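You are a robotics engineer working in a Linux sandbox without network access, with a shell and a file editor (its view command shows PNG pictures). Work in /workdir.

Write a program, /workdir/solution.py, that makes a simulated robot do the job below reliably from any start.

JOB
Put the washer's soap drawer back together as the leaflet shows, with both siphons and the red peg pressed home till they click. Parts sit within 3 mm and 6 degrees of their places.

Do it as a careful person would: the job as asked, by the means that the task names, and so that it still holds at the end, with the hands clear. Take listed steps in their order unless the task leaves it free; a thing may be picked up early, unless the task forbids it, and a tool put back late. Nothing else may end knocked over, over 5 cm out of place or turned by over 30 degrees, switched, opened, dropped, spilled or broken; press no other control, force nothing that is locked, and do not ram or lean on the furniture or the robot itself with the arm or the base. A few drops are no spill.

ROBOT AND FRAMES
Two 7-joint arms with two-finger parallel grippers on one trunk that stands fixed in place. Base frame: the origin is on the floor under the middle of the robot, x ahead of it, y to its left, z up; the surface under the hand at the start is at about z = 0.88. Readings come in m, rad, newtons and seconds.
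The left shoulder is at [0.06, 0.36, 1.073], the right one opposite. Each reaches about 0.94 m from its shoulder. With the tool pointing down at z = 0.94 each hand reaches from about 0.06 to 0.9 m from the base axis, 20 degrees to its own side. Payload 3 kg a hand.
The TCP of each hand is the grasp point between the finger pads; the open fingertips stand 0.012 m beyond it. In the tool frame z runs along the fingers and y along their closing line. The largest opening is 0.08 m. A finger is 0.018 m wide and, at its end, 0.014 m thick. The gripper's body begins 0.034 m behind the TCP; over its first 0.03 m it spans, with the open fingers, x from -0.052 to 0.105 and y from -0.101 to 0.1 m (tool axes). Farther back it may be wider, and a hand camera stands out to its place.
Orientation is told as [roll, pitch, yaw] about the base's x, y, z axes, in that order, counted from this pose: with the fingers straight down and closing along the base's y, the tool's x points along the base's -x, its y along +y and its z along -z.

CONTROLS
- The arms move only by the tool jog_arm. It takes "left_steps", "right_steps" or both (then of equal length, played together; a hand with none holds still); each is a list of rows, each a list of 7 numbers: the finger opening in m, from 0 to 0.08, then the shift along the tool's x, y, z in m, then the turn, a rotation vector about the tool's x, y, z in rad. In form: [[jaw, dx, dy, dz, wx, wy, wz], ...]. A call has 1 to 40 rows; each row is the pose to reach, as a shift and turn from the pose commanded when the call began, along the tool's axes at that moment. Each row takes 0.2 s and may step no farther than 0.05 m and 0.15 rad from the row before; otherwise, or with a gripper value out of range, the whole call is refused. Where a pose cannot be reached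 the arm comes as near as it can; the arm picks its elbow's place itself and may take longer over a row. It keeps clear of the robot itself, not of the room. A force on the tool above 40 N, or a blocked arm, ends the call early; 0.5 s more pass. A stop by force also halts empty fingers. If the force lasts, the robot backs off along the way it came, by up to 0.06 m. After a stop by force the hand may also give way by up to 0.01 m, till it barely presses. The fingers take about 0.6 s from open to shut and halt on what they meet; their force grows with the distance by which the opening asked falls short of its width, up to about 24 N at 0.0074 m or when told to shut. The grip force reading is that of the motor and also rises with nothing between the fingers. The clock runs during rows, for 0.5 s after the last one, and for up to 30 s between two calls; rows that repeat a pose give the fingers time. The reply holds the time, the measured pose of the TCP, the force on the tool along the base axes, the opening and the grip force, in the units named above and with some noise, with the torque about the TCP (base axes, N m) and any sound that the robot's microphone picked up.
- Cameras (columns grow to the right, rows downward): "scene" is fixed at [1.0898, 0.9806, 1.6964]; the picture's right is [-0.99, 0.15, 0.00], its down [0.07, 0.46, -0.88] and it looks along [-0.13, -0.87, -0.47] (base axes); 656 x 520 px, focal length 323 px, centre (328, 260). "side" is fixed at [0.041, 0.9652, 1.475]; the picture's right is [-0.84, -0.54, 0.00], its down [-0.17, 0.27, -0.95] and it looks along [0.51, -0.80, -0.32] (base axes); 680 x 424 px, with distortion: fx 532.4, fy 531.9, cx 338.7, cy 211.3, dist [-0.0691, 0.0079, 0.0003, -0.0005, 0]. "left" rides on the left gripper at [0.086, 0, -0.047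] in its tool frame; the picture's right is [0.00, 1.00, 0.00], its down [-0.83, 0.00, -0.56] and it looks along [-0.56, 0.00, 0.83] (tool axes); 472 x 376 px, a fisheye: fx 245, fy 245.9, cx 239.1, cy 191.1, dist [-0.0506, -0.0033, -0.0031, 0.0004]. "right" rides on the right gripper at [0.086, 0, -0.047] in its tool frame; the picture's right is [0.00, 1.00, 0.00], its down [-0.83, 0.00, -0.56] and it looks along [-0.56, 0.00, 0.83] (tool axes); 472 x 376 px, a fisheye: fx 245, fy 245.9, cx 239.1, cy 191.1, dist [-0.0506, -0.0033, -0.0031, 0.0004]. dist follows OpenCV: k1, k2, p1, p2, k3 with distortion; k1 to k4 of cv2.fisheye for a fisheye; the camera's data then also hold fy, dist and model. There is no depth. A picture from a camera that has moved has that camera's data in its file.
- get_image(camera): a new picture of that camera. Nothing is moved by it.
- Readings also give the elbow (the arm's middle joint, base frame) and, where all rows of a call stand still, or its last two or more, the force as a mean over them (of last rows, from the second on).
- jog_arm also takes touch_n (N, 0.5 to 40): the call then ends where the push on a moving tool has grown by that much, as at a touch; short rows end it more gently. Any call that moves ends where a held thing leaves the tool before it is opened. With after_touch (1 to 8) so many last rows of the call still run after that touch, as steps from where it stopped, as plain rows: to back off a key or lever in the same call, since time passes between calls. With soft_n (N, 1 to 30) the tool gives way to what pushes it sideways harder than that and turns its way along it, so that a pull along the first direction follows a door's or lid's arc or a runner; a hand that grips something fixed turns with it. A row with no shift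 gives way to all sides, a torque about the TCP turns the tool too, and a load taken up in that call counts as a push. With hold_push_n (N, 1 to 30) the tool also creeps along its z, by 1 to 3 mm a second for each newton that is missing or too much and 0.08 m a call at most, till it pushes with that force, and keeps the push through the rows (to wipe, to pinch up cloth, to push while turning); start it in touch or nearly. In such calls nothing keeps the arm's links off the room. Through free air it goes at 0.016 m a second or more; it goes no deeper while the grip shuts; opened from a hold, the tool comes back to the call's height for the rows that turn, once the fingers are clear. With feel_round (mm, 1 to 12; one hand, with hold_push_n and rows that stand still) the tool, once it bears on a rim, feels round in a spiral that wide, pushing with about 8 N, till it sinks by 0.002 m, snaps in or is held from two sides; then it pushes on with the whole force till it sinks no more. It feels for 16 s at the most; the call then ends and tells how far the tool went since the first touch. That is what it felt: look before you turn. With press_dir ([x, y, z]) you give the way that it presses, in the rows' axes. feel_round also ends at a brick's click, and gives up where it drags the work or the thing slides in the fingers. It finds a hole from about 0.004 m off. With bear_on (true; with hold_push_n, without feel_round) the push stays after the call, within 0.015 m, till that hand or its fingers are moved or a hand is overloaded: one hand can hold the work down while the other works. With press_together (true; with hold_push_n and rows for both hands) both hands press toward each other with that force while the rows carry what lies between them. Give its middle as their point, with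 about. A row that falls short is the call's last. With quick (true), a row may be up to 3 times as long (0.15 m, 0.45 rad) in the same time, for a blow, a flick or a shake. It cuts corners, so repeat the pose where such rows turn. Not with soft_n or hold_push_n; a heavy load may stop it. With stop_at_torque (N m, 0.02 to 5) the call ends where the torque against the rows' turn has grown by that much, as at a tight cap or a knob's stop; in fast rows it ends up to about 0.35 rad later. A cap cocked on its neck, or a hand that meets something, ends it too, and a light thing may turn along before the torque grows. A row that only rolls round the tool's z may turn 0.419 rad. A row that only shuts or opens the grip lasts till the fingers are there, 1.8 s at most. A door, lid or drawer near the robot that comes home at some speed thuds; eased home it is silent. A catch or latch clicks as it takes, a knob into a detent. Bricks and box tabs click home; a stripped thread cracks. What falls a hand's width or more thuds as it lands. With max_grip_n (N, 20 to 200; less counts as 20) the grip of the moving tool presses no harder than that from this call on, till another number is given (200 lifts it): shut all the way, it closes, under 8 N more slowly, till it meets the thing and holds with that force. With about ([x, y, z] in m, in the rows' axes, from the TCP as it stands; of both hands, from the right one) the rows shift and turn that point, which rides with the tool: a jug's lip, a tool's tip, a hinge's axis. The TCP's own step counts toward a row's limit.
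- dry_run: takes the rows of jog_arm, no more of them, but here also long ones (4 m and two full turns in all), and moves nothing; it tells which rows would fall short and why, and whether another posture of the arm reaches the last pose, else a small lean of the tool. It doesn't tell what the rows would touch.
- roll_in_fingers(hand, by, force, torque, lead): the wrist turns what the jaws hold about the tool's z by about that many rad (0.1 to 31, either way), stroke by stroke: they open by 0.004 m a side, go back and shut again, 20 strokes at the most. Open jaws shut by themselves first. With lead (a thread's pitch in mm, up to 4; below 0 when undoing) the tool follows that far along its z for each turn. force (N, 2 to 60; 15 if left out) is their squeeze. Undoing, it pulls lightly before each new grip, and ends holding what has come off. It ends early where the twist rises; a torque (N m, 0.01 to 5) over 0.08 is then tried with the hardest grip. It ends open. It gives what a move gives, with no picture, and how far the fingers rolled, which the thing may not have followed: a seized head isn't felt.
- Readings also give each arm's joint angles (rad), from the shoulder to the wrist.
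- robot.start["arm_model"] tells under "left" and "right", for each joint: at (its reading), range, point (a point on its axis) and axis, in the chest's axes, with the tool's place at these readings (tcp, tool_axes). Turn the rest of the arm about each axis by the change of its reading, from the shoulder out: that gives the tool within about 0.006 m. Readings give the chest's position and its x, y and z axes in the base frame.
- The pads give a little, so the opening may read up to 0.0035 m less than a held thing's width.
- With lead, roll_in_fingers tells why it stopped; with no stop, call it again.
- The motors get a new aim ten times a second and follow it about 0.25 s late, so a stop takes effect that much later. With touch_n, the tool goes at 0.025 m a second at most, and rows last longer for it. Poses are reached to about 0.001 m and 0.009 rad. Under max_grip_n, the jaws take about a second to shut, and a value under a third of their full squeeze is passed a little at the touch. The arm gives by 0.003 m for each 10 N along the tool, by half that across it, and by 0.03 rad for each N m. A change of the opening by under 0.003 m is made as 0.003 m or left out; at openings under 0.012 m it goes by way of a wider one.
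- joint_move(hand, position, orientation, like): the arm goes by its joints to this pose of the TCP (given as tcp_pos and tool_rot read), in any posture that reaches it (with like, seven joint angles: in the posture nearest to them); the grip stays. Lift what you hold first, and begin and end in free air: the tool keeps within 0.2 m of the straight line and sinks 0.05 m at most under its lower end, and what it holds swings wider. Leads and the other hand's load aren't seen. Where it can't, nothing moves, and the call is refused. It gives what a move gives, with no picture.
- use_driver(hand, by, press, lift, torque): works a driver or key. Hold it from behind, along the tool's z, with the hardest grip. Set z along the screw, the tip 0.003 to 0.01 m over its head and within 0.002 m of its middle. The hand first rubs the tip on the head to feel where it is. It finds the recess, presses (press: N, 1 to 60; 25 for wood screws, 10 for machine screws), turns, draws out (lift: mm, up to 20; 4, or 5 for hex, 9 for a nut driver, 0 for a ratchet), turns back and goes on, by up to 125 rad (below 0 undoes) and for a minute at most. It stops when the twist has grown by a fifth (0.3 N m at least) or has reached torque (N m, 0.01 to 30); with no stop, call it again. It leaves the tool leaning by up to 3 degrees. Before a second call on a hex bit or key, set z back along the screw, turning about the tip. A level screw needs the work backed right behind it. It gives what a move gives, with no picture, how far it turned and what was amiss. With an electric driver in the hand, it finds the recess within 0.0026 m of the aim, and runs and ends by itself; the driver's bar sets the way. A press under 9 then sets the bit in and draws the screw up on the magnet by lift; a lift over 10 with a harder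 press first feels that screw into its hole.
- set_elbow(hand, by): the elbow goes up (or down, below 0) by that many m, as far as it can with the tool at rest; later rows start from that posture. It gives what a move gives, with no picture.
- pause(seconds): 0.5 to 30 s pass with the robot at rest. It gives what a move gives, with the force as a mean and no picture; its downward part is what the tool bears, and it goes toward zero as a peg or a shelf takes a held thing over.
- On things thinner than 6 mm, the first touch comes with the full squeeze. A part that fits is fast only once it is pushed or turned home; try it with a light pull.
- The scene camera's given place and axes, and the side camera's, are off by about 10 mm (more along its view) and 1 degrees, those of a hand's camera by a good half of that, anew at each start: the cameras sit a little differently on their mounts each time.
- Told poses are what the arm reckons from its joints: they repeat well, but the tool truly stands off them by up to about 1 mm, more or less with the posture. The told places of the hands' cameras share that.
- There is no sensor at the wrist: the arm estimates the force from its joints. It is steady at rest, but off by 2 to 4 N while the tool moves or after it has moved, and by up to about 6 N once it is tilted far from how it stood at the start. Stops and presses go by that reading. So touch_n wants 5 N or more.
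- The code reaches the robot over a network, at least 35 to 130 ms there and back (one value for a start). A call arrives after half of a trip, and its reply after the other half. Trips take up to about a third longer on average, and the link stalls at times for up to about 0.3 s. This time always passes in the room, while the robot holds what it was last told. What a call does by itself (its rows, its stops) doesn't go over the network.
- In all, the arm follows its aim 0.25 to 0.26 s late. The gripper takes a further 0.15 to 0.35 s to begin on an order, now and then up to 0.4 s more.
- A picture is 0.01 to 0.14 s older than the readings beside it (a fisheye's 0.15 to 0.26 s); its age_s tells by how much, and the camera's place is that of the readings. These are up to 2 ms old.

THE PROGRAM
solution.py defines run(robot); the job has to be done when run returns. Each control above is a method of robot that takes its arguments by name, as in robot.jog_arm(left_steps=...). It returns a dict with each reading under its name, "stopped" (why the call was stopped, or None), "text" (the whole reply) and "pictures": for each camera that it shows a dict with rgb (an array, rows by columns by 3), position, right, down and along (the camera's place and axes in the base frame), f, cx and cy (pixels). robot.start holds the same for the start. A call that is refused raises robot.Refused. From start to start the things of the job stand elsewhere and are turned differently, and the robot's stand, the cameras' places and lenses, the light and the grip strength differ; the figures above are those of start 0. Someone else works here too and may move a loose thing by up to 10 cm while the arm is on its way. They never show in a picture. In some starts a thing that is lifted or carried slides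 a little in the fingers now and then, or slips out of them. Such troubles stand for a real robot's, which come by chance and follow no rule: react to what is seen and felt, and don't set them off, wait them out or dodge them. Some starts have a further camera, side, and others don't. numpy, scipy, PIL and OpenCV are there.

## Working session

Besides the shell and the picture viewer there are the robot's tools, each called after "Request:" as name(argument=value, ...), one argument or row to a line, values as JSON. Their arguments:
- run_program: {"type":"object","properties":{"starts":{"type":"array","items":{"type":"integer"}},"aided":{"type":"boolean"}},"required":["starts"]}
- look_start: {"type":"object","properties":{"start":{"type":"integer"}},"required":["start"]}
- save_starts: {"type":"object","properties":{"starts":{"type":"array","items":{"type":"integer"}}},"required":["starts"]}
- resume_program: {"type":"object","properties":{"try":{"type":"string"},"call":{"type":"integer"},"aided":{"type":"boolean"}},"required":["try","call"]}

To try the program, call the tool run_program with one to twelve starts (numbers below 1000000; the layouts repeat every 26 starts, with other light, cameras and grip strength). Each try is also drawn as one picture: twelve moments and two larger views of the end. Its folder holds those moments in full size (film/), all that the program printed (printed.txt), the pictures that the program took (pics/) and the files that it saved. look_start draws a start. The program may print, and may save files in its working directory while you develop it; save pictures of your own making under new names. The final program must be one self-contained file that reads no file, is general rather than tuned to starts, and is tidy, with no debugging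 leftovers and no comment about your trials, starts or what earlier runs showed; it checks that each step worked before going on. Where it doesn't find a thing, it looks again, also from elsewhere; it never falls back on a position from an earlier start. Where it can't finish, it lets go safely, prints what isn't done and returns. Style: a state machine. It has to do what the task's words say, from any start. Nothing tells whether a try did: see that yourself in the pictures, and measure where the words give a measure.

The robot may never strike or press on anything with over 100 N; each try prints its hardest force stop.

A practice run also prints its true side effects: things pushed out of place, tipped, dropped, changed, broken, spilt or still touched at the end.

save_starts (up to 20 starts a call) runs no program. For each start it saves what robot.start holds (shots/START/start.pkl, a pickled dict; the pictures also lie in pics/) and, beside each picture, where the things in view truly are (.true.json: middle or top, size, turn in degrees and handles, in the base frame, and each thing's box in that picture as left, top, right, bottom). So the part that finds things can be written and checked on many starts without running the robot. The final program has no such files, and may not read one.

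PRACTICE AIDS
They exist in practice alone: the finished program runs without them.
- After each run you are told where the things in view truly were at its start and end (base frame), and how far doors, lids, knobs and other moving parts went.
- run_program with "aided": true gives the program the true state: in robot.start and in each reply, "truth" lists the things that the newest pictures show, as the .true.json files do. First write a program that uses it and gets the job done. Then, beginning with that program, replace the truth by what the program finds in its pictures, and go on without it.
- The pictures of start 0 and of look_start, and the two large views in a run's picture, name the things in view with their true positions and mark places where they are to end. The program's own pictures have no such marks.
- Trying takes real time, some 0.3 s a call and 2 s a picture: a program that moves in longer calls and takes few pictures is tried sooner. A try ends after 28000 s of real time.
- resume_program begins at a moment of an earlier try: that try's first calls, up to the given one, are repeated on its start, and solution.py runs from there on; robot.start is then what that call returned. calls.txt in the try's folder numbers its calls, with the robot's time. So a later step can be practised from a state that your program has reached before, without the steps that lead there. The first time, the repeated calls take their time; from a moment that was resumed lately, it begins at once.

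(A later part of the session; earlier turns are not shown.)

```bash
cd /workdir; cat > tab.py <<'E'
import json,glob,pickle,sys,os
import numpy as np
for s in sorted(int(x) for x in os.listdir('shots')):
    th={}
    for f in glob.glob(f'shots/{s}/pics/*.true.json'):
        for t in json.load(open(f))['things']:
            n=t['name']
            if n=='divider': n+=str(t['centre'])
            th[n]=t
    d=pickle.load(open(f'shots/{s}/start.pkl','rb'))
    print('==',s,'L',d['left_tcp_pos'],'R',d['right_tcp_pos'],{c:(p['rgb'].shape[:2],p['f'],p.get('model'),list(np.round(p['position'],2).tolist())) for c,p in d['pictures'].items() if c!='right'})
    print('   '+'; '.join(f"{t['name'][:14]} {t['centre']} {t.get('yaw')} {t.get('tilt')}" for n,t in sorted(th.items()) if 'roller' not in n and 'crank' not in n))
E
python3 tab.py
```

```text
== 0 L [0.5727, 0.2446, 1.168] R [0.591, -0.2284, 1.1725] {'scene': ((520, 656), 323.0, None, [1.09, 0.98, 1.7]), 'left': ((376, 472), 245.0, 'fisheye', [0.49, 0.24, 1.21]), 'side': ((424, 680), 532.4, 'radial', [0.04, 0.97, 1.48])}
   bleach siphon [0.646, 0.229, 0.898] 25.0 90; dispenser body [0.655, 0.008, 0.912] -90.0 0; divider [0.605, 0.2, 0.919] -90.0 0; divider [0.605, 0.26, 0.919] -90.0 0; drawer board [0.68, 0.0, 0.891] -90.0 0; drawer front [0.735, -0.253, 0.921] -90.0 0; fluff sieve [0.685, 0.2, 0.919] -90.0 0; liquid gate [0.685, 0.26, 0.919] -90.0 0; measuring beak [0.731, -0.186, 0.916] -109.0 0; release peg [0.77, 0.09, 0.906] -90.0 180; softener cover [0.765, -0.105, 0.902] -90.0 0; softener sipho [0.763, -0.013, 0.898] -47.0 90
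== 1 L [0.6118, 0.2987, 1.1364] R [0.5315, -0.1579, 1.2415] {'scene': ((520, 656), 247.0, None, [-0.07, -0.0, 1.52]), 'left': ((376, 472), 245.0, 'fisheye', [0.53, 0.3, 1.18]), 'side': ((424, 680), 412.8, 'radial', [0.62, 0.81, 1.59])}
   bleach siphon [0.662, 0.124, 0.898] -124.0 90; dispenser body [0.655, -0.042, 0.912] -90.0 0; divider [0.605, 0.15, 0.919] -90.0 0; divider [0.605, 0.21, 0.919] -90.0 0; drawer board [0.68, -0.05, 0.891] -90.0 0; drawer front [0.746, -0.231, 0.921] 77.0 0; fluff sieve [0.685, 0.15, 0.919] -90.0 0; liquid gate [0.685, 0.21, 0.919] -90.0 0; measuring beak [0.659, -0.31, 0.916] -46.0 0; release peg [0.77, 0.04, 0.906] -90.0 180; softener cover [0.765, -0.155, 0.902] -90.0 0; softener sipho [0.688, 0.295, 0.889] -46.0 90
== 2 L [0.6185, 0.2798, 1.1947] R [0.5931, -0.1631, 1.1789] {'scene': ((520, 656), 252.5, None, [-0.07, 0.0, 1.51]), 'left': ((376, 472), 245.0, 'fisheye', [0.53, 0.28, 1.24]), 'side': ((424, 680), 334.9, 'radial', [0.6, 0.75, 1.82])}
   bleach siphon [0.765, -0.012, 0.898] 65.0 90; dispenser body [0.655, 0.008, 0.912] -90.0 0; divider [0.605, 0.2, 0.919] -90.0 0; divider [0.605, 0.26, 0.919] -90.0 0; drawer board [0.68, 0.0, 0.891] -90.0 0; drawer front [0.735, -0.253, 0.921] -90.0 0; drawer leaflet [0.94, -0.007, 1.023] -92.0 0; fluff sieve [0.685, 0.2, 0.919] -90.0 0; liquid gate [0.685, 0.26, 0.919] -90.0 0; measuring beak [0.732, -0.199, 0.916] 178.0 0; release peg [0.77, 0.09, 0.906] -90.0 180; softener cover [0.765, -0.105, 0.902] -90.0 0; softener sipho [0.537, 0.033, 0.895] -168.0 112
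== 3 L [0.6312, 0.2101, 1.2376] R [0.4987, -0.2342, 1.2282] {'scene': ((520, 656), 714.3, None, [0.23, 0.69, 1.27]), 'left': ((376, 472), 245.0, 'fisheye', [0.55, 0.21, 1.28]), 'side': ((424, 680), 532.4, 'radial', [-0.21, 1.29, 1.39])}
   bleach siphon [0.787, -0.122, 0.898] -112.0 90; dispenser body [0.655, 0.008, 0.912] -90.0 0; divider [0.605, 0.2, 0.919] -90.0 0; divider [0.605, 0.26, 0.919] -90.0 0; drawer board [0.68, 0.0, 0.891] -90.0 0; drawer front [0.668, -0.345, 0.893] -109.0 86; fluff sieve [0.685, 0.2, 0.919] -90.0 0; liquid gate [0.685, 0.26, 0.919] -90.0 0; measuring beak [0.639, -0.183, 0.916] 6.0 0; release peg [0.77, 0.09, 0.906] -90.0 180; softener cover [0.719, -0.179, 0.902] 125.0 0; softener sipho [0.727, 0.347, 0.889] 140.0 90
== 4 L [0.4936, 0.2348, 1.1621] R [0.541, -0.2511, 1.1985] {'scene': ((520, 656), 308.6, None, [-0.07, -0.01, 1.52]), 'left': ((376, 472), 245.0, 'fisheye', [0.41, 0.23, 1.21]), 'side': ((424, 680), 330.6, 'radial', [0.71, 0.75, 1.76])}
   bleach siphon [0.777, 0.311, 0.889] 121.0 90; dispenser body [0.705, -0.042, 0.912] -90.0 0; divider [0.655, 0.15, 0.919] -90.0 0; divider [0.655, 0.21, 0.919] -90.0 0; drawer board [0.73, -0.05, 0.891] -90.0 0; drawer front [0.783, -0.382, 0.893] -91.0 90; fluff sieve [0.735, 0.15, 0.919] -90.0 0; liquid gate [0.735, 0.21, 0.919] -90.0 0; measuring beak [0.84, -0.255, 0.916] -66.0 0; release peg [0.82, 0.04, 0.906] -90.0 180; softener cover [0.815, -0.155, 0.902] -90.0 0; softener sipho [0.762, 0.242, 0.898] -4.0 89
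== 5 L [0.5226, 0.191, 1.1458] R [0.5962, -0.2529, 1.1383] {'scene': ((520, 656), 543.0, None, [0.36, 0.61, 1.48]), 'left': ((376, 472), 245.0, 'fisheye', [0.44, 0.19, 1.19])}
   bleach siphon [0.82, 0.1, 0.908] -90.0 0; dispenser body [0.705, -0.092, 0.912] -90.0 0; divider [0.655, 0.1, 0.919] -90.0 0; divider [0.655, 0.16, 0.919] -90.0 0; drawer board [0.73, -0.1, 0.891] -90.0 0; drawer front [0.706, -0.374, 0.921] -31.0 0; drawer leaflet [0.97, -0.122, 1.023] -90.0 0; fluff sieve [0.735, 0.1, 0.919] -90.0 0; liquid gate [0.735, 0.16, 0.919] -90.0 0; measuring beak [0.812, -0.148, 0.916] -133.0 0; release peg [0.82, -0.01, 0.906] -90.0 180; softener cover [0.822, -0.281, 0.902] 104.0 0; softener sipho [0.777, 0.197, 0.898] -79.0 90
== 6 L [0.4871, 0.2785, 1.1438] R [0.5566, -0.1819, 1.1634] {'scene': ((520, 656), 353.7, None, [1.28, 0.73, 2.25]), 'left': ((376, 472), 245.0, 'fisheye', [0.4, 0.28, 1.19]), 'side': ((424, 680), 490.2, 'radial', [0.43, 0.8, 1.42])}
   bleach siphon [0.704, 0.162, 0.898] -2.0 90; dispenser body [0.655, 0.008, 0.912] -90.0 0; divider [0.605, 0.2, 0.919] -90.0 0; divider [0.605, 0.26, 0.919] -90.0 0; drawer board [0.68, 0.0, 0.891] -90.0 0; drawer front [0.682, -0.229, 0.921] -23.0 0; fluff sieve [0.685, 0.2, 0.919] -90.0 0; liquid gate [0.685, 0.26, 0.919] -90.0 0; measuring beak [0.605, -0.215, 0.916] -90.0 0; release peg [0.77, 0.09, 0.906] -90.0 180; softener cover [0.779, -0.179, 0.902] -16.0 0; softener sipho [0.65, 0.169, 0.898] -118.0 90
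== 7 L [0.4885, 0.2741, 1.1697] R [0.4939, -0.1869, 1.2054] {'scene': ((520, 656), 714.3, None, [-0.25, 1.15, 1.49]), 'left': ((376, 472), 245.0, 'fisheye', [0.4, 0.27, 1.22]), 'side': ((424, 680), 308.1, 'radial', [1.13, 0.66, 2.21])}
   bleach siphon [0.73, 0.245, 0.898] -175.0 90; dispenser body [0.705, -0.042, 0.912] -90.0 0; divider [0.655, 0.15, 0.919] -90.0 0; divider [0.655, 0.21, 0.919] -90.0 0; drawer board [0.73, -0.05, 0.891] -90.0 0; drawer front [0.717, -0.286, 0.921] 168.0 0; fluff sieve [0.735, 0.15, 0.919] -90.0 0; liquid gate [0.735, 0.21, 0.919] -90.0 0; measuring beak [0.655, -0.265, 0.916] -90.0 0; release peg [0.82, 0.04, 0.906] -90.0 180; softener cover [0.817, -0.094, 0.902] 177.0 0; softener sipho [0.713, 0.117, 0.898] 95.0 90
== 8 L [0.5226, 0.2142, 1.2169] R [0.5648, -0.1653, 1.1653] {'scene': ((520, 656), 478.2, None, [0.81, 1.0, 2.3]), 'left': ((376, 472), 245.0, 'fisheye', [0.44, 0.21, 1.26]), 'side': ((424, 680), 532.4, 'radial', [-0.81, 1.4, 1.66])}
   bleach siphon [0.845, 0.032, 0.889] -166.0 90; dispenser body [0.655, 0.008, 0.912] -90.0 0; divider [0.605, 0.2, 0.919] -90.0 0; divider [0.605, 0.26, 0.919] -90.0 0; drawer board [0.68, 0.0, 0.891] -90.0 0; drawer front [0.692, -0.269, 0.921] 85.0 0; drawer leaflet [0.929, -0.01, 1.023] -92.0 0; fluff sieve [0.685, 0.2, 0.919] -90.0 0; liquid gate [0.685, 0.26, 0.919] -90.0 0; measuring beak [0.793, -0.204, 0.916] 177.0 0; release peg [0.77, 0.09, 0.906] -90.0 180; softener cover [0.765, -0.105, 0.902] -90.0 0; softener sipho [0.744, 0.038, 0.898] 164.0 90
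== 9 L [0.5344, 0.231, 1.241] R [0.5238, -0.2495, 1.1972] {'scene': ((520, 656), 273.0, None, [-0.07, -0.01, 1.52]), 'left': ((376, 472), 245.0, 'fisheye', [0.45, 0.23, 1.29]), 'side': ((424, 680), 423.2, 'radial', [0.56, 1.05, 2.02])}
   bleach siphon [0.775, 0.028, 0.898] -143.0 90; dispenser body [0.655, 0.008, 0.912] -90.0 0; divider [0.605, 0.2, 0.919] -90.0 0; divider [0.605, 0.26, 0.919] -90.0 0; drawer board [0.68, 0.0, 0.891] -90.0 0; drawer front [0.677, -0.346, 0.893] -106.0 86; fluff sieve [0.685, 0.2, 0.919] -90.0 0; liquid gate [0.685, 0.26, 0.919] -90.0 0; measuring beak [0.707, -0.166, 0.916] -158.0 0; release peg [0.77, 0.09, 0.906] -90.0 180; softener cover [0.774, -0.037, 0.902] -78.0 0; softener sipho [0.659, 0.166, 0.898] -167.0 90
== 10 L [0.6215, 0.2107, 1.2126] R [0.5642, -0.2676, 1.1405] {'scene': ((520, 656), 640.8, None, [0.23, 0.6, 1.34]), 'left': ((376, 472), 245.0, 'fisheye', [0.54, 0.21, 1.26]), 'side': ((424, 680), 446.5, 'radial', [1.01, 1.15, 2.02])}
   bleach siphon [0.863, -0.053, 0.898] 37.0 90; dispenser body [0.705, -0.042, 0.912] -90.0 0; divider [0.655, 0.15, 0.919] -90.0 0; divider [0.655, 0.21, 0.919] -90.0 0; drawer board [0.73, -0.05, 0.891] -90.0 0; drawer front [0.719, -0.341, 0.921] -87.0 0; fluff sieve [0.735, 0.15, 0.919] -90.0 0; liquid gate [0.735, 0.21, 0.919] -90.0 0; measuring beak [0.541, -0.055, 0.9] 84.0 87; release peg [0.82, 0.04, 0.906] -90.0 180; softener cover [0.734, -0.244, 0.902] 171.0 0; softener sipho [0.676, 0.237, 0.898] 162.0 90
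== 11 L [0.6267, 0.1799, 1.1905] R [0.5977, -0.3478, 1.1455] {'scene': ((520, 656), 286.1, None, [-0.07, -0.02, 1.51]), 'left': ((376, 472), 245.0, 'fisheye', [0.54, 0.18, 1.24]), 'side': ((424, 680), 465.1, 'radial', [1.0, 1.11, 1.93])}
   bleach siphon [0.761, -0.129, 0.898] 3.0 90; dispenser body [0.655, -0.142, 0.912] -90.0 0; divider [0.605, 0.05, 0.919] -90.0 0; divider [0.605, 0.11, 0.919] -90.0 0; drawer board [0.68, -0.15, 0.891] -90.0 0; drawer front [0.725, -0.357, 0.921] 77.0 0; fluff sieve [0.685, 0.05, 0.919] -90.0 0; liquid gate [0.685, 0.11, 0.919] -90.0 0; measuring beak [0.699, -0.437, 0.916] 149.0 0; release peg [0.77, -0.06, 0.906] -90.0 180; scrubbing brus [0.9, -0.45, 0.9] -165.0 0; softener cover [0.765, -0.255, 0.902] -90.0 0; softener sipho [0.77, 0.11, 0.908] -90.0 0
== 12 L [0.4775, 0.1906, 1.2295] R [0.6329, -0.2461, 1.1858] {'scene': ((520, 656), 714.3, None, [-0.19, 1.15, 1.78]), 'left': ((376, 472), 245.0, 'fisheye', [0.39, 0.19, 1.28]), 'side': ((424, 680), 449.6, 'radial', [0.21, 0.61, 1.36])}
   bleach siphon [0.77, 0.15, 0.908] -90.0 0; dispenser body [0.655, -0.042, 0.912] -90.0 0; divider [0.605, 0.15, 0.919] -90.0 0; divider [0.605, 0.21, 0.919] -90.0 0; drawer board [0.68, -0.05, 0.891] -90.0 0; drawer front [0.735, -0.303, 0.921] -90.0 0; drawer leaflet [0.92, -0.05, 1.023] -90.0 0; fluff sieve [0.685, 0.15, 0.919] -90.0 0; liquid gate [0.685, 0.21, 0.919] -90.0 0; measuring beak [0.665, -0.251, 0.916] 4.0 0; release peg [0.77, 0.04, 0.906] -90.0 180; scrubbing brus [0.9, -0.35, 0.9] -165.0 0; softener cover [0.784, -0.221, 0.902] 116.0 0; softener sipho [0.588, 0.242, 0.898] -167.0 90
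== 13 L [0.519, 0.2376, 1.1516] R [0.5522, -0.128, 1.2135] {'scene': ((520, 656), 275.5, None, [-0.07, -0.0, 1.52]), 'left': ((376, 472), 245.0, 'fisheye', [0.43, 0.24, 1.2]), 'side': ((424, 680), 423.4, 'radial', [0.45, 0.78, 1.49])}
   bleach siphon [0.77, 0.2, 0.908] -90.0 0; dispenser body [0.655, 0.008, 0.912] -90.0 0; divider [0.605, 0.2, 0.919] -90.0 0; divider [0.605, 0.26, 0.919] -90.0 0; drawer board [0.68, 0.0, 0.891] -90.0 0; drawer front [0.667, -0.225, 0.921] -164.0 0; fluff sieve [0.685, 0.2, 0.919] -90.0 0; liquid gate [0.685, 0.26, 0.919] -90.0 0; measuring beak [0.773, -0.188, 0.916] 101.0 0; release peg [0.77, 0.09, 0.906] -90.0 180; softener cover [0.765, -0.105, 0.902] -90.0 0; softener sipho [0.778, -0.009, 0.898] 8.0 90
== 14 L [0.5427, 0.1203, 1.1971] R [0.508, -0.4347, 1.1591] {'scene': ((520, 656), 325.2, None, [-0.08, -0.03, 1.5]), 'left': ((376, 472), 245.0, 'fisheye', [0.46, 0.12, 1.24]), 'side': ((424, 680), 512.8, 'radial', [0.04, 0.8, 1.64])}
   bleach siphon [0.763, -0.17, 0.898] 13.0 90; dispenser body [0.605, -0.142, 0.912] -90.0 0; divider [0.555, 0.05, 0.919] -90.0 0; divider [0.555, 0.11, 0.919] -90.0 0; drawer board [0.63, -0.15, 0.891] -90.0 0; drawer front [0.606, -0.419, 0.921] -2.0 0; fluff sieve [0.635, 0.05, 0.919] -90.0 0; liquid gate [0.635, 0.11, 0.919] -90.0 0; measuring beak [0.555, -0.365, 0.916] -90.0 0; release peg [0.72, -0.06, 0.906] -90.0 180; softener cover [0.715, -0.333, 0.902] -142.0 0; softener sipho [0.72, 0.11, 0.908] -90.0 0
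== 15 L [0.5979, 0.2328, 1.2115] R [0.5227, -0.3034, 1.1525] {'scene': ((520, 656), 274.5, None, [-0.07, -0.0, 1.52]), 'left': ((376, 472), 245.0, 'fisheye', [0.51, 0.23, 1.26]), 'side': ((424, 680), 532.4, 'radial', [0.59, 1.17, 1.55])}
   bleach siphon [0.802, -0.082, 0.898] -72.0 90; dispenser body [0.705, -0.042, 0.912] -90.0 0; divider [0.655, 0.15, 0.919] -90.0 0; divider [0.655, 0.21, 0.919] -90.0 0; drawer board [0.73, -0.05, 0.891] -90.0 0; drawer front [0.785, -0.303, 0.921] -90.0 0; fluff sieve [0.735, 0.15, 0.919] -90.0 0; liquid gate [0.735, 0.21, 0.919] -90.0 0; measuring beak [0.685, -0.206, 0.916] 176.0 0; release peg [0.82, 0.04, 0.906] -90.0 180; softener cover [0.815, -0.155, 0.902] -90.0 0; softener sipho [0.626, 0.264, 0.894] 53.0 73
== 16 L [0.4117, 0.5888, 1.1367] R [0.5459, -0.3431, 1.1813] {'scene': ((520, 656), 483.9, None, [0.75, 0.89, 2.21]), 'left': ((376, 472), 245.0, 'fisheye', [0.33, 0.59, 1.18]), 'side': ((424, 680), 532.4, 'radial', [0.04, 0.4, 2.21])}
   bleach siphon [0.82, -0.201, 0.898] -170.0 90; dispenser body [0.705, -0.142, 0.912] -90.0 0; divider [0.655, 0.05, 0.919] -90.0 0; divider [0.655, 0.11, 0.919] -90.0 0; drawer board [0.73, -0.15, 0.891] -90.0 0; drawer front [0.68, -0.394, 0.921] -5.0 0; fluff sieve [0.735, 0.05, 0.919] -90.0 0; liquid gate [0.735, 0.11, 0.919] -90.0 0; measuring beak [0.821, -0.502, 0.9] 178.0 87; release peg [0.82, -0.06, 0.906] -90.0 180; softener cover [0.815, -0.255, 0.902] -90.0 0; softener sipho [0.701, 0.143, 0.898] 84.0 90
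== 17 L [0.4986, 0.1839, 1.2279] R [0.5394, -0.297, 1.216] {'scene': ((520, 656), 714.3, None, [0.13, 0.51, 1.27]), 'left': ((376, 472), 245.0, 'fisheye', [0.41, 0.18, 1.27]), 'side': ((424, 680), 532.4, 'radial', [-0.29, 1.04, 1.72])}
   bleach siphon [0.64, 0.188, 0.898] -110.0 90; dispenser body [0.655, -0.092, 0.912] -90.0 0; divider [0.605, 0.1, 0.919] -90.0 0; divider [0.605, 0.16, 0.919] -90.0 0; drawer board [0.68, -0.1, 0.891] -90.0 0; drawer front [0.685, -0.386, 0.921] 9.0 0; fluff sieve [0.685, 0.1, 0.919] -90.0 0; liquid gate [0.685, 0.16, 0.919] -90.0 0; measuring beak [0.614, -0.303, 0.916] 16.0 0; release peg [0.77, -0.01, 0.906] -90.0 180; softener cover [0.768, -0.239, 0.902] 15.0 0; softener sipho [0.79, -0.125, 0.898] -89.0 89
== 18 L [0.4755, 0.2433, 1.1791] R [0.5372, -0.1249, 1.1651] {'scene': ((520, 656), 714.3, None, [-0.19, 1.13, 1.97]), 'left': ((376, 472), 245.0, 'fisheye', [0.39, 0.24, 1.23]), 'side': ((424, 680), 340.8, 'radial', [1.01, 0.97, 1.67])}
   bleach siphon [0.669, 0.158, 0.898] -106.0 89; dispenser body [0.655, 0.008, 0.912] -90.0 0; divider [0.605, 0.2, 0.919] -90.0 0; divider [0.605, 0.26, 0.919] -90.0 0; drawer board [0.68, 0.0, 0.891] -90.0 0; drawer front [0.735, -0.253, 0.921] -90.0 0; fluff sieve [0.685, 0.2, 0.919] -90.0 0; liquid gate [0.685, 0.26, 0.919] -90.0 0; measuring beak [0.62, -0.25, 0.916] -173.0 0; release peg [0.77, 0.09, 0.906] -90.0 180; softener cover [0.762, -0.064, 0.902] 179.0 0; softener sipho [0.668, 0.314, 0.894] 51.0 73
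== 19 L [0.5384, 0.1313, 1.2074] R [0.5065, -0.2843, 1.1363] {'scene': ((520, 656), 504.8, None, [-0.03, 0.22, 1.62]), 'left': ((376, 472), 245.0, 'fisheye', [0.45, 0.13, 1.25]), 'side': ((424, 680), 312.7, 'radial', [1.17, 0.55, 2.25])}
   bleach siphon [0.641, 0.155, 0.897] 124.0 120; dispenser body [0.655, -0.142, 0.912] -90.0 0; divider [0.605, 0.05, 0.919] -90.0 0; divider [0.605, 0.11, 0.919] -90.0 0; drawer board [0.68, -0.15, 0.891] -90.0 0; drawer front [0.735, -0.403, 0.921] -90.0 0; fluff sieve [0.685, 0.05, 0.919] -90.0 0; liquid gate [0.685, 0.11, 0.919] -90.0 0; measuring beak [0.773, -0.17, 0.916] -148.0 0; release peg [0.77, -0.06, 0.906] -90.0 180; softener cover [0.69, -0.339, 0.902] -15.0 0; softener sipho [0.69, 0.147, 0.898] -79.0 90
== 20 L [0.5889, 0.232, 1.174] R [0.4959, -0.3197, 1.163] {'scene': ((520, 656), 289.9, None, [-0.07, -0.02, 1.51]), 'left': ((376, 472), 245.0, 'fisheye', [0.5, 0.23, 1.22]), 'side': ((424, 680), 328.0, 'radial', [1.12, 0.88, 1.8])}
   bleach siphon [0.795, -0.164, 0.898] 159.0 90; dispenser body [0.705, -0.042, 0.912] -90.0 0; divider [0.655, 0.15, 0.919] -90.0 0; divider [0.655, 0.21, 0.919] -90.0 0; drawer board [0.73, -0.05, 0.891] -90.0 0; drawer front [0.772, -0.345, 0.921] 55.0 0; fluff sieve [0.735, 0.15, 0.919] -90.0 0; liquid gate [0.735, 0.21, 0.919] -90.0 0; measuring beak [0.696, -0.225, 0.916] -120.0 0; release peg [0.82, 0.04, 0.906] -90.0 180; softener cover [0.823, -0.229, 0.902] -80.0 0; softener sipho [0.697, 0.25, 0.898] 54.0 90
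== 21 L [0.6278, 0.2372, 1.1949] R [0.4808, -0.2665, 1.1346] {'scene': ((520, 656), 434.0, None, [1.27, -0.5, 1.7]), 'left': ((376, 472), 245.0, 'fisheye', [0.54, 0.24, 1.24]), 'side': ((424, 680), 423.0, 'radial', [0.13, -1.14, 2.28])}
   bleach siphon [0.63, -0.2, 0.908] 90.0 0; divider [0.795, -0.2, 0.919] 90.0 0; divider [0.795, -0.26, 0.919] 90.0 0; drawer front [0.683, 0.301, 0.921] 99.0 0; drawer leaflet [0.457, 0.013, 1.023] 85.0 0; fluff sieve [0.715, -0.2, 0.919] 90.0 0; liquid gate [0.715, -0.26, 0.919] 90.0 0; measuring beak [0.755, 0.233, 0.916] -71.0 0; release peg [0.63, -0.09, 0.906] 90.0 180; scrubbing brus [0.5, 0.3, 0.9] 15.0 0; soap bar [0.47, 0.44, 0.897] 70.0 0; softener cover [0.648, 0.185, 0.902] 36.0 0; softener sipho [0.632, -0.028, 0.898] 20.0 90
== 22 L [0.5785, 0.2035, 1.1926] R [0.5382, -0.2032, 1.2044] {'scene': ((520, 656), 702.2, None, [0.06, 0.57, 1.31]), 'left': ((376, 472), 245.0, 'fisheye', [0.49, 0.2, 1.24]), 'side': ((424, 680), 532.4, 'radial', [-0.42, 1.13, 1.46])}
   bleach siphon [0.557, -0.025, 0.898] -36.0 89; dispenser body [0.655, 0.008, 0.912] -90.0 0; divider [0.605, 0.2, 0.919] -90.0 0; divider [0.605, 0.26, 0.919] -90.0 0; drawer board [0.68, 0.0, 0.891] -90.0 0; drawer front [0.67, -0.313, 0.92] 0.0 6; fluff sieve [0.685, 0.2, 0.919] -90.0 0; liquid gate [0.685, 0.26, 0.919] -90.0 0; measuring beak [0.743, -0.296, 0.916] 119.0 0; release peg [0.77, 0.09, 0.906] -90.0 180; softener cover [0.682, -0.185, 0.902] 78.0 0; softener sipho [0.613, 0.287, 0.898] -93.0 90
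== 23 L [0.5106, 0.353, 1.1597] R [0.524, -0.1861, 1.157] {'scene': ((520, 656), 338.7, None, [-0.07, -0.0, 1.51]), 'left': ((376, 472), 245.0, 'fisheye', [0.42, 0.35, 1.21]), 'side': ((424, 680), 399.1, 'radial', [1.24, 1.15, 2.28])}
   bleach siphon [0.752, 0.348, 0.898] 104.0 90; dispenser body [0.705, 0.058, 0.912] -90.0 0; divider [0.655, 0.25, 0.919] -90.0 0; divider [0.655, 0.31, 0.919] -90.0 0; drawer board [0.73, 0.05, 0.891] -90.0 0; drawer front [0.785, -0.203, 0.921] -90.0 0; fluff sieve [0.735, 0.25, 0.919] -90.0 0; liquid gate [0.735, 0.31, 0.919] -90.0 0; measuring beak [0.694, -0.141, 0.916] -115.0 0; release peg [0.82, 0.14, 0.906] -90.0 180; softener cover [0.835, -0.127, 0.902] 115.0 0; softener sipho [0.73, 0.278, 0.898] 173.0 90
== 24 L [0.584, 0.1726, 1.1829] R [0.5485, -0.3021, 1.1411] {'scene': ((520, 656), 441.7, None, [0.51, 0.63, 1.69]), 'left': ((376, 472), 245.0, 'fisheye', [0.5, 0.17, 1.23]), 'side': ((424, 680), 307.5, 'radial', [1.34, 0.92, 1.69])}
   bleach siphon [0.548, -0.085, 0.889] -4.0 90; dispenser body [0.705, -0.092, 0.912] -90.0 0; divider [0.655, 0.1, 0.919] -90.0 0; divider [0.655, 0.16, 0.919] -90.0 0; drawer board [0.73, -0.1, 0.891] -90.0 0; drawer front [0.769, -0.286, 0.921] 72.0 0; fluff sieve [0.735, 0.1, 0.919] -90.0 0; liquid gate [0.735, 0.16, 0.919] -90.0 0; measuring beak [0.82, -0.398, 0.916] -133.0 0; release peg [0.82, -0.01, 0.906] -90.0 180; softener cover [0.815, -0.205, 0.902] -90.0 0; softener sipho [0.714, 0.189, 0.898] -154.0 90
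== 25 L [0.514, 0.2564, 1.1651] R [0.6499, -0.1707, 1.2003] {'scene': ((520, 656), 470.5, None, [1.29, 1.09, 2.29]), 'left': ((376, 472), 245.0, 'fisheye', [0.43, 0.26, 1.21]), 'side': ((424, 680), 329.8, 'radial', [0.38, 0.61, 1.7])}
   bleach siphon [0.712, 0.305, 0.896] 124.0 116; dispenser body [0.705, 0.008, 0.912] -90.0 0; divider [0.655, 0.2, 0.919] -90.0 0; divider [0.655, 0.26, 0.919] -90.0 0; drawer board [0.73, 0.0, 0.891] -90.0 0; drawer front [0.785, -0.253, 0.921] -90.0 0; drawer leaflet [0.988, -0.026, 1.023] -86.0 0; fluff sieve [0.735, 0.2, 0.919] -90.0 0; liquid gate [0.735, 0.26, 0.919] -90.0 0; measuring beak [0.824, -0.098, 0.916] -18.0 0; release peg [0.82, 0.09, 0.906] -90.0 180; softener cover [0.831, -0.18, 0.902] 147.0 0; softener sipho [0.703, 0.167, 0.898] -58.0 90
== 26 L [0.5683, 0.3637, 1.2424] R [0.5057, -0.1632, 1.2439] {'scene': ((520, 656), 714.3, None, [0.29, 0.74, 1.34]), 'left': ((376, 472), 245.0, 'fisheye', [0.48, 0.36, 1.29])}
   bleach siphon [0.646, 0.228, 0.898] 25.0 90; dispenser body [0.655, 0.008, 0.912] -90.0 0; divider [0.605, 0.2, 0.919] -90.0 0; divider [0.605, 0.26, 0.919] -90.0 0; drawer board [0.68, 0.0, 0.891] -90.0 0; drawer front [0.735, -0.253, 0.921] -90.0 0; fluff sieve [0.685, 0.2, 0.919] -90.0 0; liquid gate [0.685, 0.26, 0.919] -90.0 0; measuring beak [0.731, -0.186, 0.916] -109.0 0; release peg [0.77, 0.09, 0.906] -90.0 180; softener cover [0.765, -0.105, 0.902] -90.0 0; softener sipho [0.763, -0.013, 0.898] -47.0 90
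== 27 L [0.6134, 0.3239, 1.1737] R [0.6028, -0.2663, 1.1395] {'scene': ((520, 656), 714.3, None, [-1.11, 1.81, 1.97]), 'left': ((376, 472), 245.0, 'fisheye', [0.53, 0.32, 1.22]), 'side': ((424, 680), 532.4, 'radial', [-0.4, 1.02, 1.69])}
   bleach siphon [0.662, 0.124, 0.898] -124.0 90; dispenser body [0.655, -0.042, 0.912] -90.0 0; divider [0.605, 0.15, 0.919] -90.0 0; divider [0.605, 0.21, 0.919] -90.0 0; drawer board [0.68, -0.05, 0.891] -90.0 0; drawer front [0.746, -0.231, 0.921] 77.0 0; fluff sieve [0.685, 0.15, 0.919] -90.0 0; liquid gate [0.685, 0.21, 0.919] -90.0 0; measuring beak [0.659, -0.31, 0.916] -46.0 0; release peg [0.77, 0.04, 0.906] -90.0 180; scrubbing brus [0.9, -0.35, 0.9] -165.0 0; softener cover [0.765, -0.155, 0.902] -90.0 0; softener sipho [0.688, 0.295, 0.889] -46.0 90
== 52 L [0.5495, 0.3024, 1.2102] R [0.5609, -0.1435, 1.1469] {'scene': ((520, 656), 714.3, None, [0.14, 0.62, 1.35]), 'left': ((376, 472), 245.0, 'fisheye', [0.46, 0.3, 1.26]), 'side': ((424, 680), 348.6, 'radial', [0.97, 0.94, 1.72])}
   bleach siphon [0.646, 0.228, 0.898] 25.0 90; dispenser body [0.655, 0.008, 0.912] -90.0 0; divider [0.605, 0.2, 0.919] -90.0 0; divider [0.605, 0.26, 0.919] -90.0 0; drawer board [0.68, 0.0, 0.891] -90.0 0; drawer front [0.735, -0.253, 0.921] -90.0 0; drawer leaflet [0.938, -0.022, 1.023] -93.0 0; fluff sieve [0.685, 0.2, 0.919] -90.0 0; liquid gate [0.685, 0.26, 0.919] -90.0 0; measuring beak [0.731, -0.186, 0.916] -109.0 0; release peg [0.77, 0.09, 0.906] -90.0 180; softener cover [0.765, -0.105, 0.902] -90.0 0; softener sipho [0.763, -0.013, 0.898] -47.0 90
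```

```bash
cd /workdir; mkdir -p v; cat > sheet.py <<'E'
import sys,cv2,numpy as np
# usage: sheet.py out cols scale files...
out,cols,sc=sys.argv[1],int(sys.argv[2]),float(sys.argv[3])
ims=[]
for f in sys.argv[4:]:
    crop=None
    if '@' in f:
        f,c=f.split('@'); crop=[int(x) for x in c.split(',')]
    im=cv2.imread(f)
    if im is None: print('missing',f); continue
    if crop: im=im[crop[1]:crop[3],crop[0]:crop[2]]
    im=cv2.resize(im,None,fx=sc,fy=sc,interpolation=cv2.INTER_CUBIC if sc>=1 else cv2.INTER_AREA)
    cv2.putText(im,f[-32:],(3,12),0,0.4,(0,255,255),1)
    ims.append(im)
h=max(i.shape[0] for i in ims); w=max(i.shape[1] for i in ims)
rows=(len(ims)+cols-1)//cols
S=np.zeros((rows*h,cols*w,3),np.uint8)
for k,i in enumerate(ims): S[k//cols*h:k//cols*h+i.shape[0],k%cols*w:k%cols*w+i.shape[1]]=i
cv2.imwrite(out,S)
E
python3 sheet.py v/a.png 2 1.4 shots/3/pics/000_scene.png shots/10/pics/000_scene.png shots/17/pics/000_scene.png shots/22/pics/000_scene.png
python3 sheet.py v/b.png 2 1.4 shots/21/pics/000_scene.png shots/21/pics/000_side.png shots/21/pics/000_left.png shots/21/pics/000_right.png; cat shots/21/pics/000_left.true.json; cat shots/2/pics/000_scene.true.json | tail -c 1500
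```

```text
{"time_s": 0.0, "things": [{"name": "divider", "centre": [0.795, -0.26, 0.919], "size": [0.004, 0.057, 0.06], "yaw": 90.0, "tilt": 0, "foot_top_z": [0.889, 0.949], "box": [26, 185, 41, 214]}, {"name": "divider", "centre": [0.795, -0.2, 0.919], "size": [0.004, 0.057, 0.06], "yaw": 90.0, "tilt": 0, "foot_top_z": [0.889, 0.949], "box": [39, 185, 59, 216]}, {"name": "liquid gate", "centre": [0.715, -0.26, 0.919], "size": [0.004, 0.057, 0.06], "yaw": 90.0, "tilt": 0, "foot_top_z": [0.889, 0.949], "box": [14, 155, 31, 186]}, {"name": "fluff sieve", "centre": [0.715, -0.2, 0.919], "size": [0.004, 0.057, 0.06], "yaw": 90.0, "tilt": 0, "foot_top_z": [0.889, 0.949], "box": [26, 152, 49, 186]}, {"name": "softener cover", "centre": [0.648, 0.185, 0.902], "size": [0.06, 0.063, 0.027], "yaw": 36.0, "tilt": 0, "foot_top_z": [0.889, 0.916], "box": [175, 90, 234, 144]}, {"name": "measuring beaker", "centre": [0.755, 0.233, 0.916], "size": [0.042, 0.042, 0.055], "yaw": -71.0, "tilt": 0, "foot_top_z": [0.889, 0.944], "box": [224, 168, 252, 206]}, {"name": "drawer front", "centre": [0.683, 0.301, 0.921], "size": [0.027, 0.144, 0.064], "yaw": 99.0, "tilt": 0, "foot_top_z": [0.889, 0.953], "box": [270, 94, 297, 198]}, {"name": "softener siphon", "centre": [0.632, -0.028, 0.898], "size": [0.019, 0.019, 0.039], "yaw": 20.0, "tilt": 90, "foot_top_z": [0.887, 0.909], "box": [75, 109, 98, 131]}, {"name": "bleach siphon", "centre": [0.63, -0.2, 0.908], "size": [0.019, 0.019, 0.039], "yaw": 90.0, "tilt": 0, "foot_top_z": [0.889, 0.928], "box": [20, 125, 37, 143]}, {"name": "release peg", "centre": [0.63, -0.09, 0.906], "size": [0.018, 0.018, 0.035], "yaw": 90.0, "tilt": 180, "foot_top_z": [0.889, 0.924], "box": [53, 117, 69, 132]}, {"name": "crank washer crank", "centre": [0.8, 0.36, 1.099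], "handles": [[0.8, 0.345, 1.11]], "moves": "turns", "axis": [0.0, -1.0, 0.0], "pivot": [0.8, 0.39, 1.04], "now": -0.0, "shut_open": [0.0, 360.0], "box": [298, 249, 358, 317]}, {"name": "drawer leaflet", "centre": [0.457, 0.013, 1.023], "size": [0.42, 0.145, 0.287], "yaw": 85.0, "tilt": 0, "foot_top_z": [0.88, 1.167], "box": [-9, -67, 235, 114]}, {"name": "scrubbing brush", "centre": [0.5, 0.3, 0.9], "size": [0.14, 0.05, 0.04], "yaw": 15.0, "tilt": 0, "foot_top_z": [0.88, 0.92], "box": [256, -26, 318, 72]}, {"name": "wringer top roller", "centre": [0.72, -0.52, 1.079], "moves": "turns", "axis": [-1.0, 0.0, 0.0], "pivot": [0.72, -0.52, 1.079], "now": -0.0, "shut_open": [0.0, 360.0], "box": [-13, 246, -10, 257]}, {"name": "wringer crank", "centre": [0.705, -0.52, 1.025], "handles": [[0.455, -0.52, 1.12]], "moves": "turns", "axis": [-1.0, 0.0, 0.0], "pivot": [0.72, -0.52, 1.02], "now": 0.0, "shut_open": [0.0, 360.0], "box": [-17, 210, -1, 253]}, {"name": "soap bar", "centre": [0.47, 0.44, 0.897], "size": [0.1, 0.06, 0.034], "yaw": 70.0, "tilt": 0, "foot_top_z": [0.88, 0.914], "box": [327, -16, 418, 63]}]}77, 329, 289]}, {"name": "bleach siphon", "centre": [0.765, -0.012, 0.898], "size": [0.019, 0.019, 0.039], "yaw": 65.0, "tilt": 90, "foot_top_z": [0.889, 0.908]}, {"name": "release peg", "centre": [0.77, 0.09, 0.906], "size": [0.018, 0.018, 0.035], "yaw": -90.0, "tilt": 180, "foot_top_z": [0.889, 0.924]}, {"name": "crank washer crank", "centre": [0.6, -0.36, 1.099], "handles": [[0.6, -0.345, 1.11]], "moves": "turns", "axis": [0.0, 1.0, 0.0], "pivot": [0.6, -0.39, 1.04], "now": -0.0, "shut_open": [0.0, 360.0], "box": [434, 214, 465, 242]}, {"name": "wringer top roller", "centre": [0.68, 0.52, 1.079], "moves": "turns", "axis": [1.0, 0.0, 0.0], "pivot": [0.68, 0.52, 1.079], "now":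 -0.0, "shut_open": [0.0, 360.0], "box": [156, 187, 207, 246]}, {"name": "wringer crank", "centre": [0.696, 0.52, 1.025], "handles": [[0.945, 0.52, 1.12]], "moves": "turns", "axis": [1.0, 0.0, 0.0], "pivot": [0.68, 0.52, 1.02], "now": 0.0, "shut_open": [0.0, 360.0], "box": [168, 201, 211, 260]}, {"name": "dispenser body", "centre": [0.655, 0.008, 0.912], "size": [0.258, 0.126, 0.046], "yaw": -90.0, "tilt": 0, "foot_top_z": [0.889, 0.935], "box": [296, 242, 367, 273]}, {"name": "drawer board", "centre": [0.68, 0.0, 0.891], "size": [0.6, 0.27, 0.023], "yaw": -90.0, "tilt": 0, "foot_top_z": [0.88, 0.903], "box": [247, 237, 420, 284]}, {"name": "drawer leaflet", "centre": [0.94, -0.007, 1.023], "size": [0.42, 0.145, 0.287], "yaw": -92.0, "tilt": 0, "foot_top_z": [0.88, 1.167], "box": [282, 158, 384, 232]}]}
```

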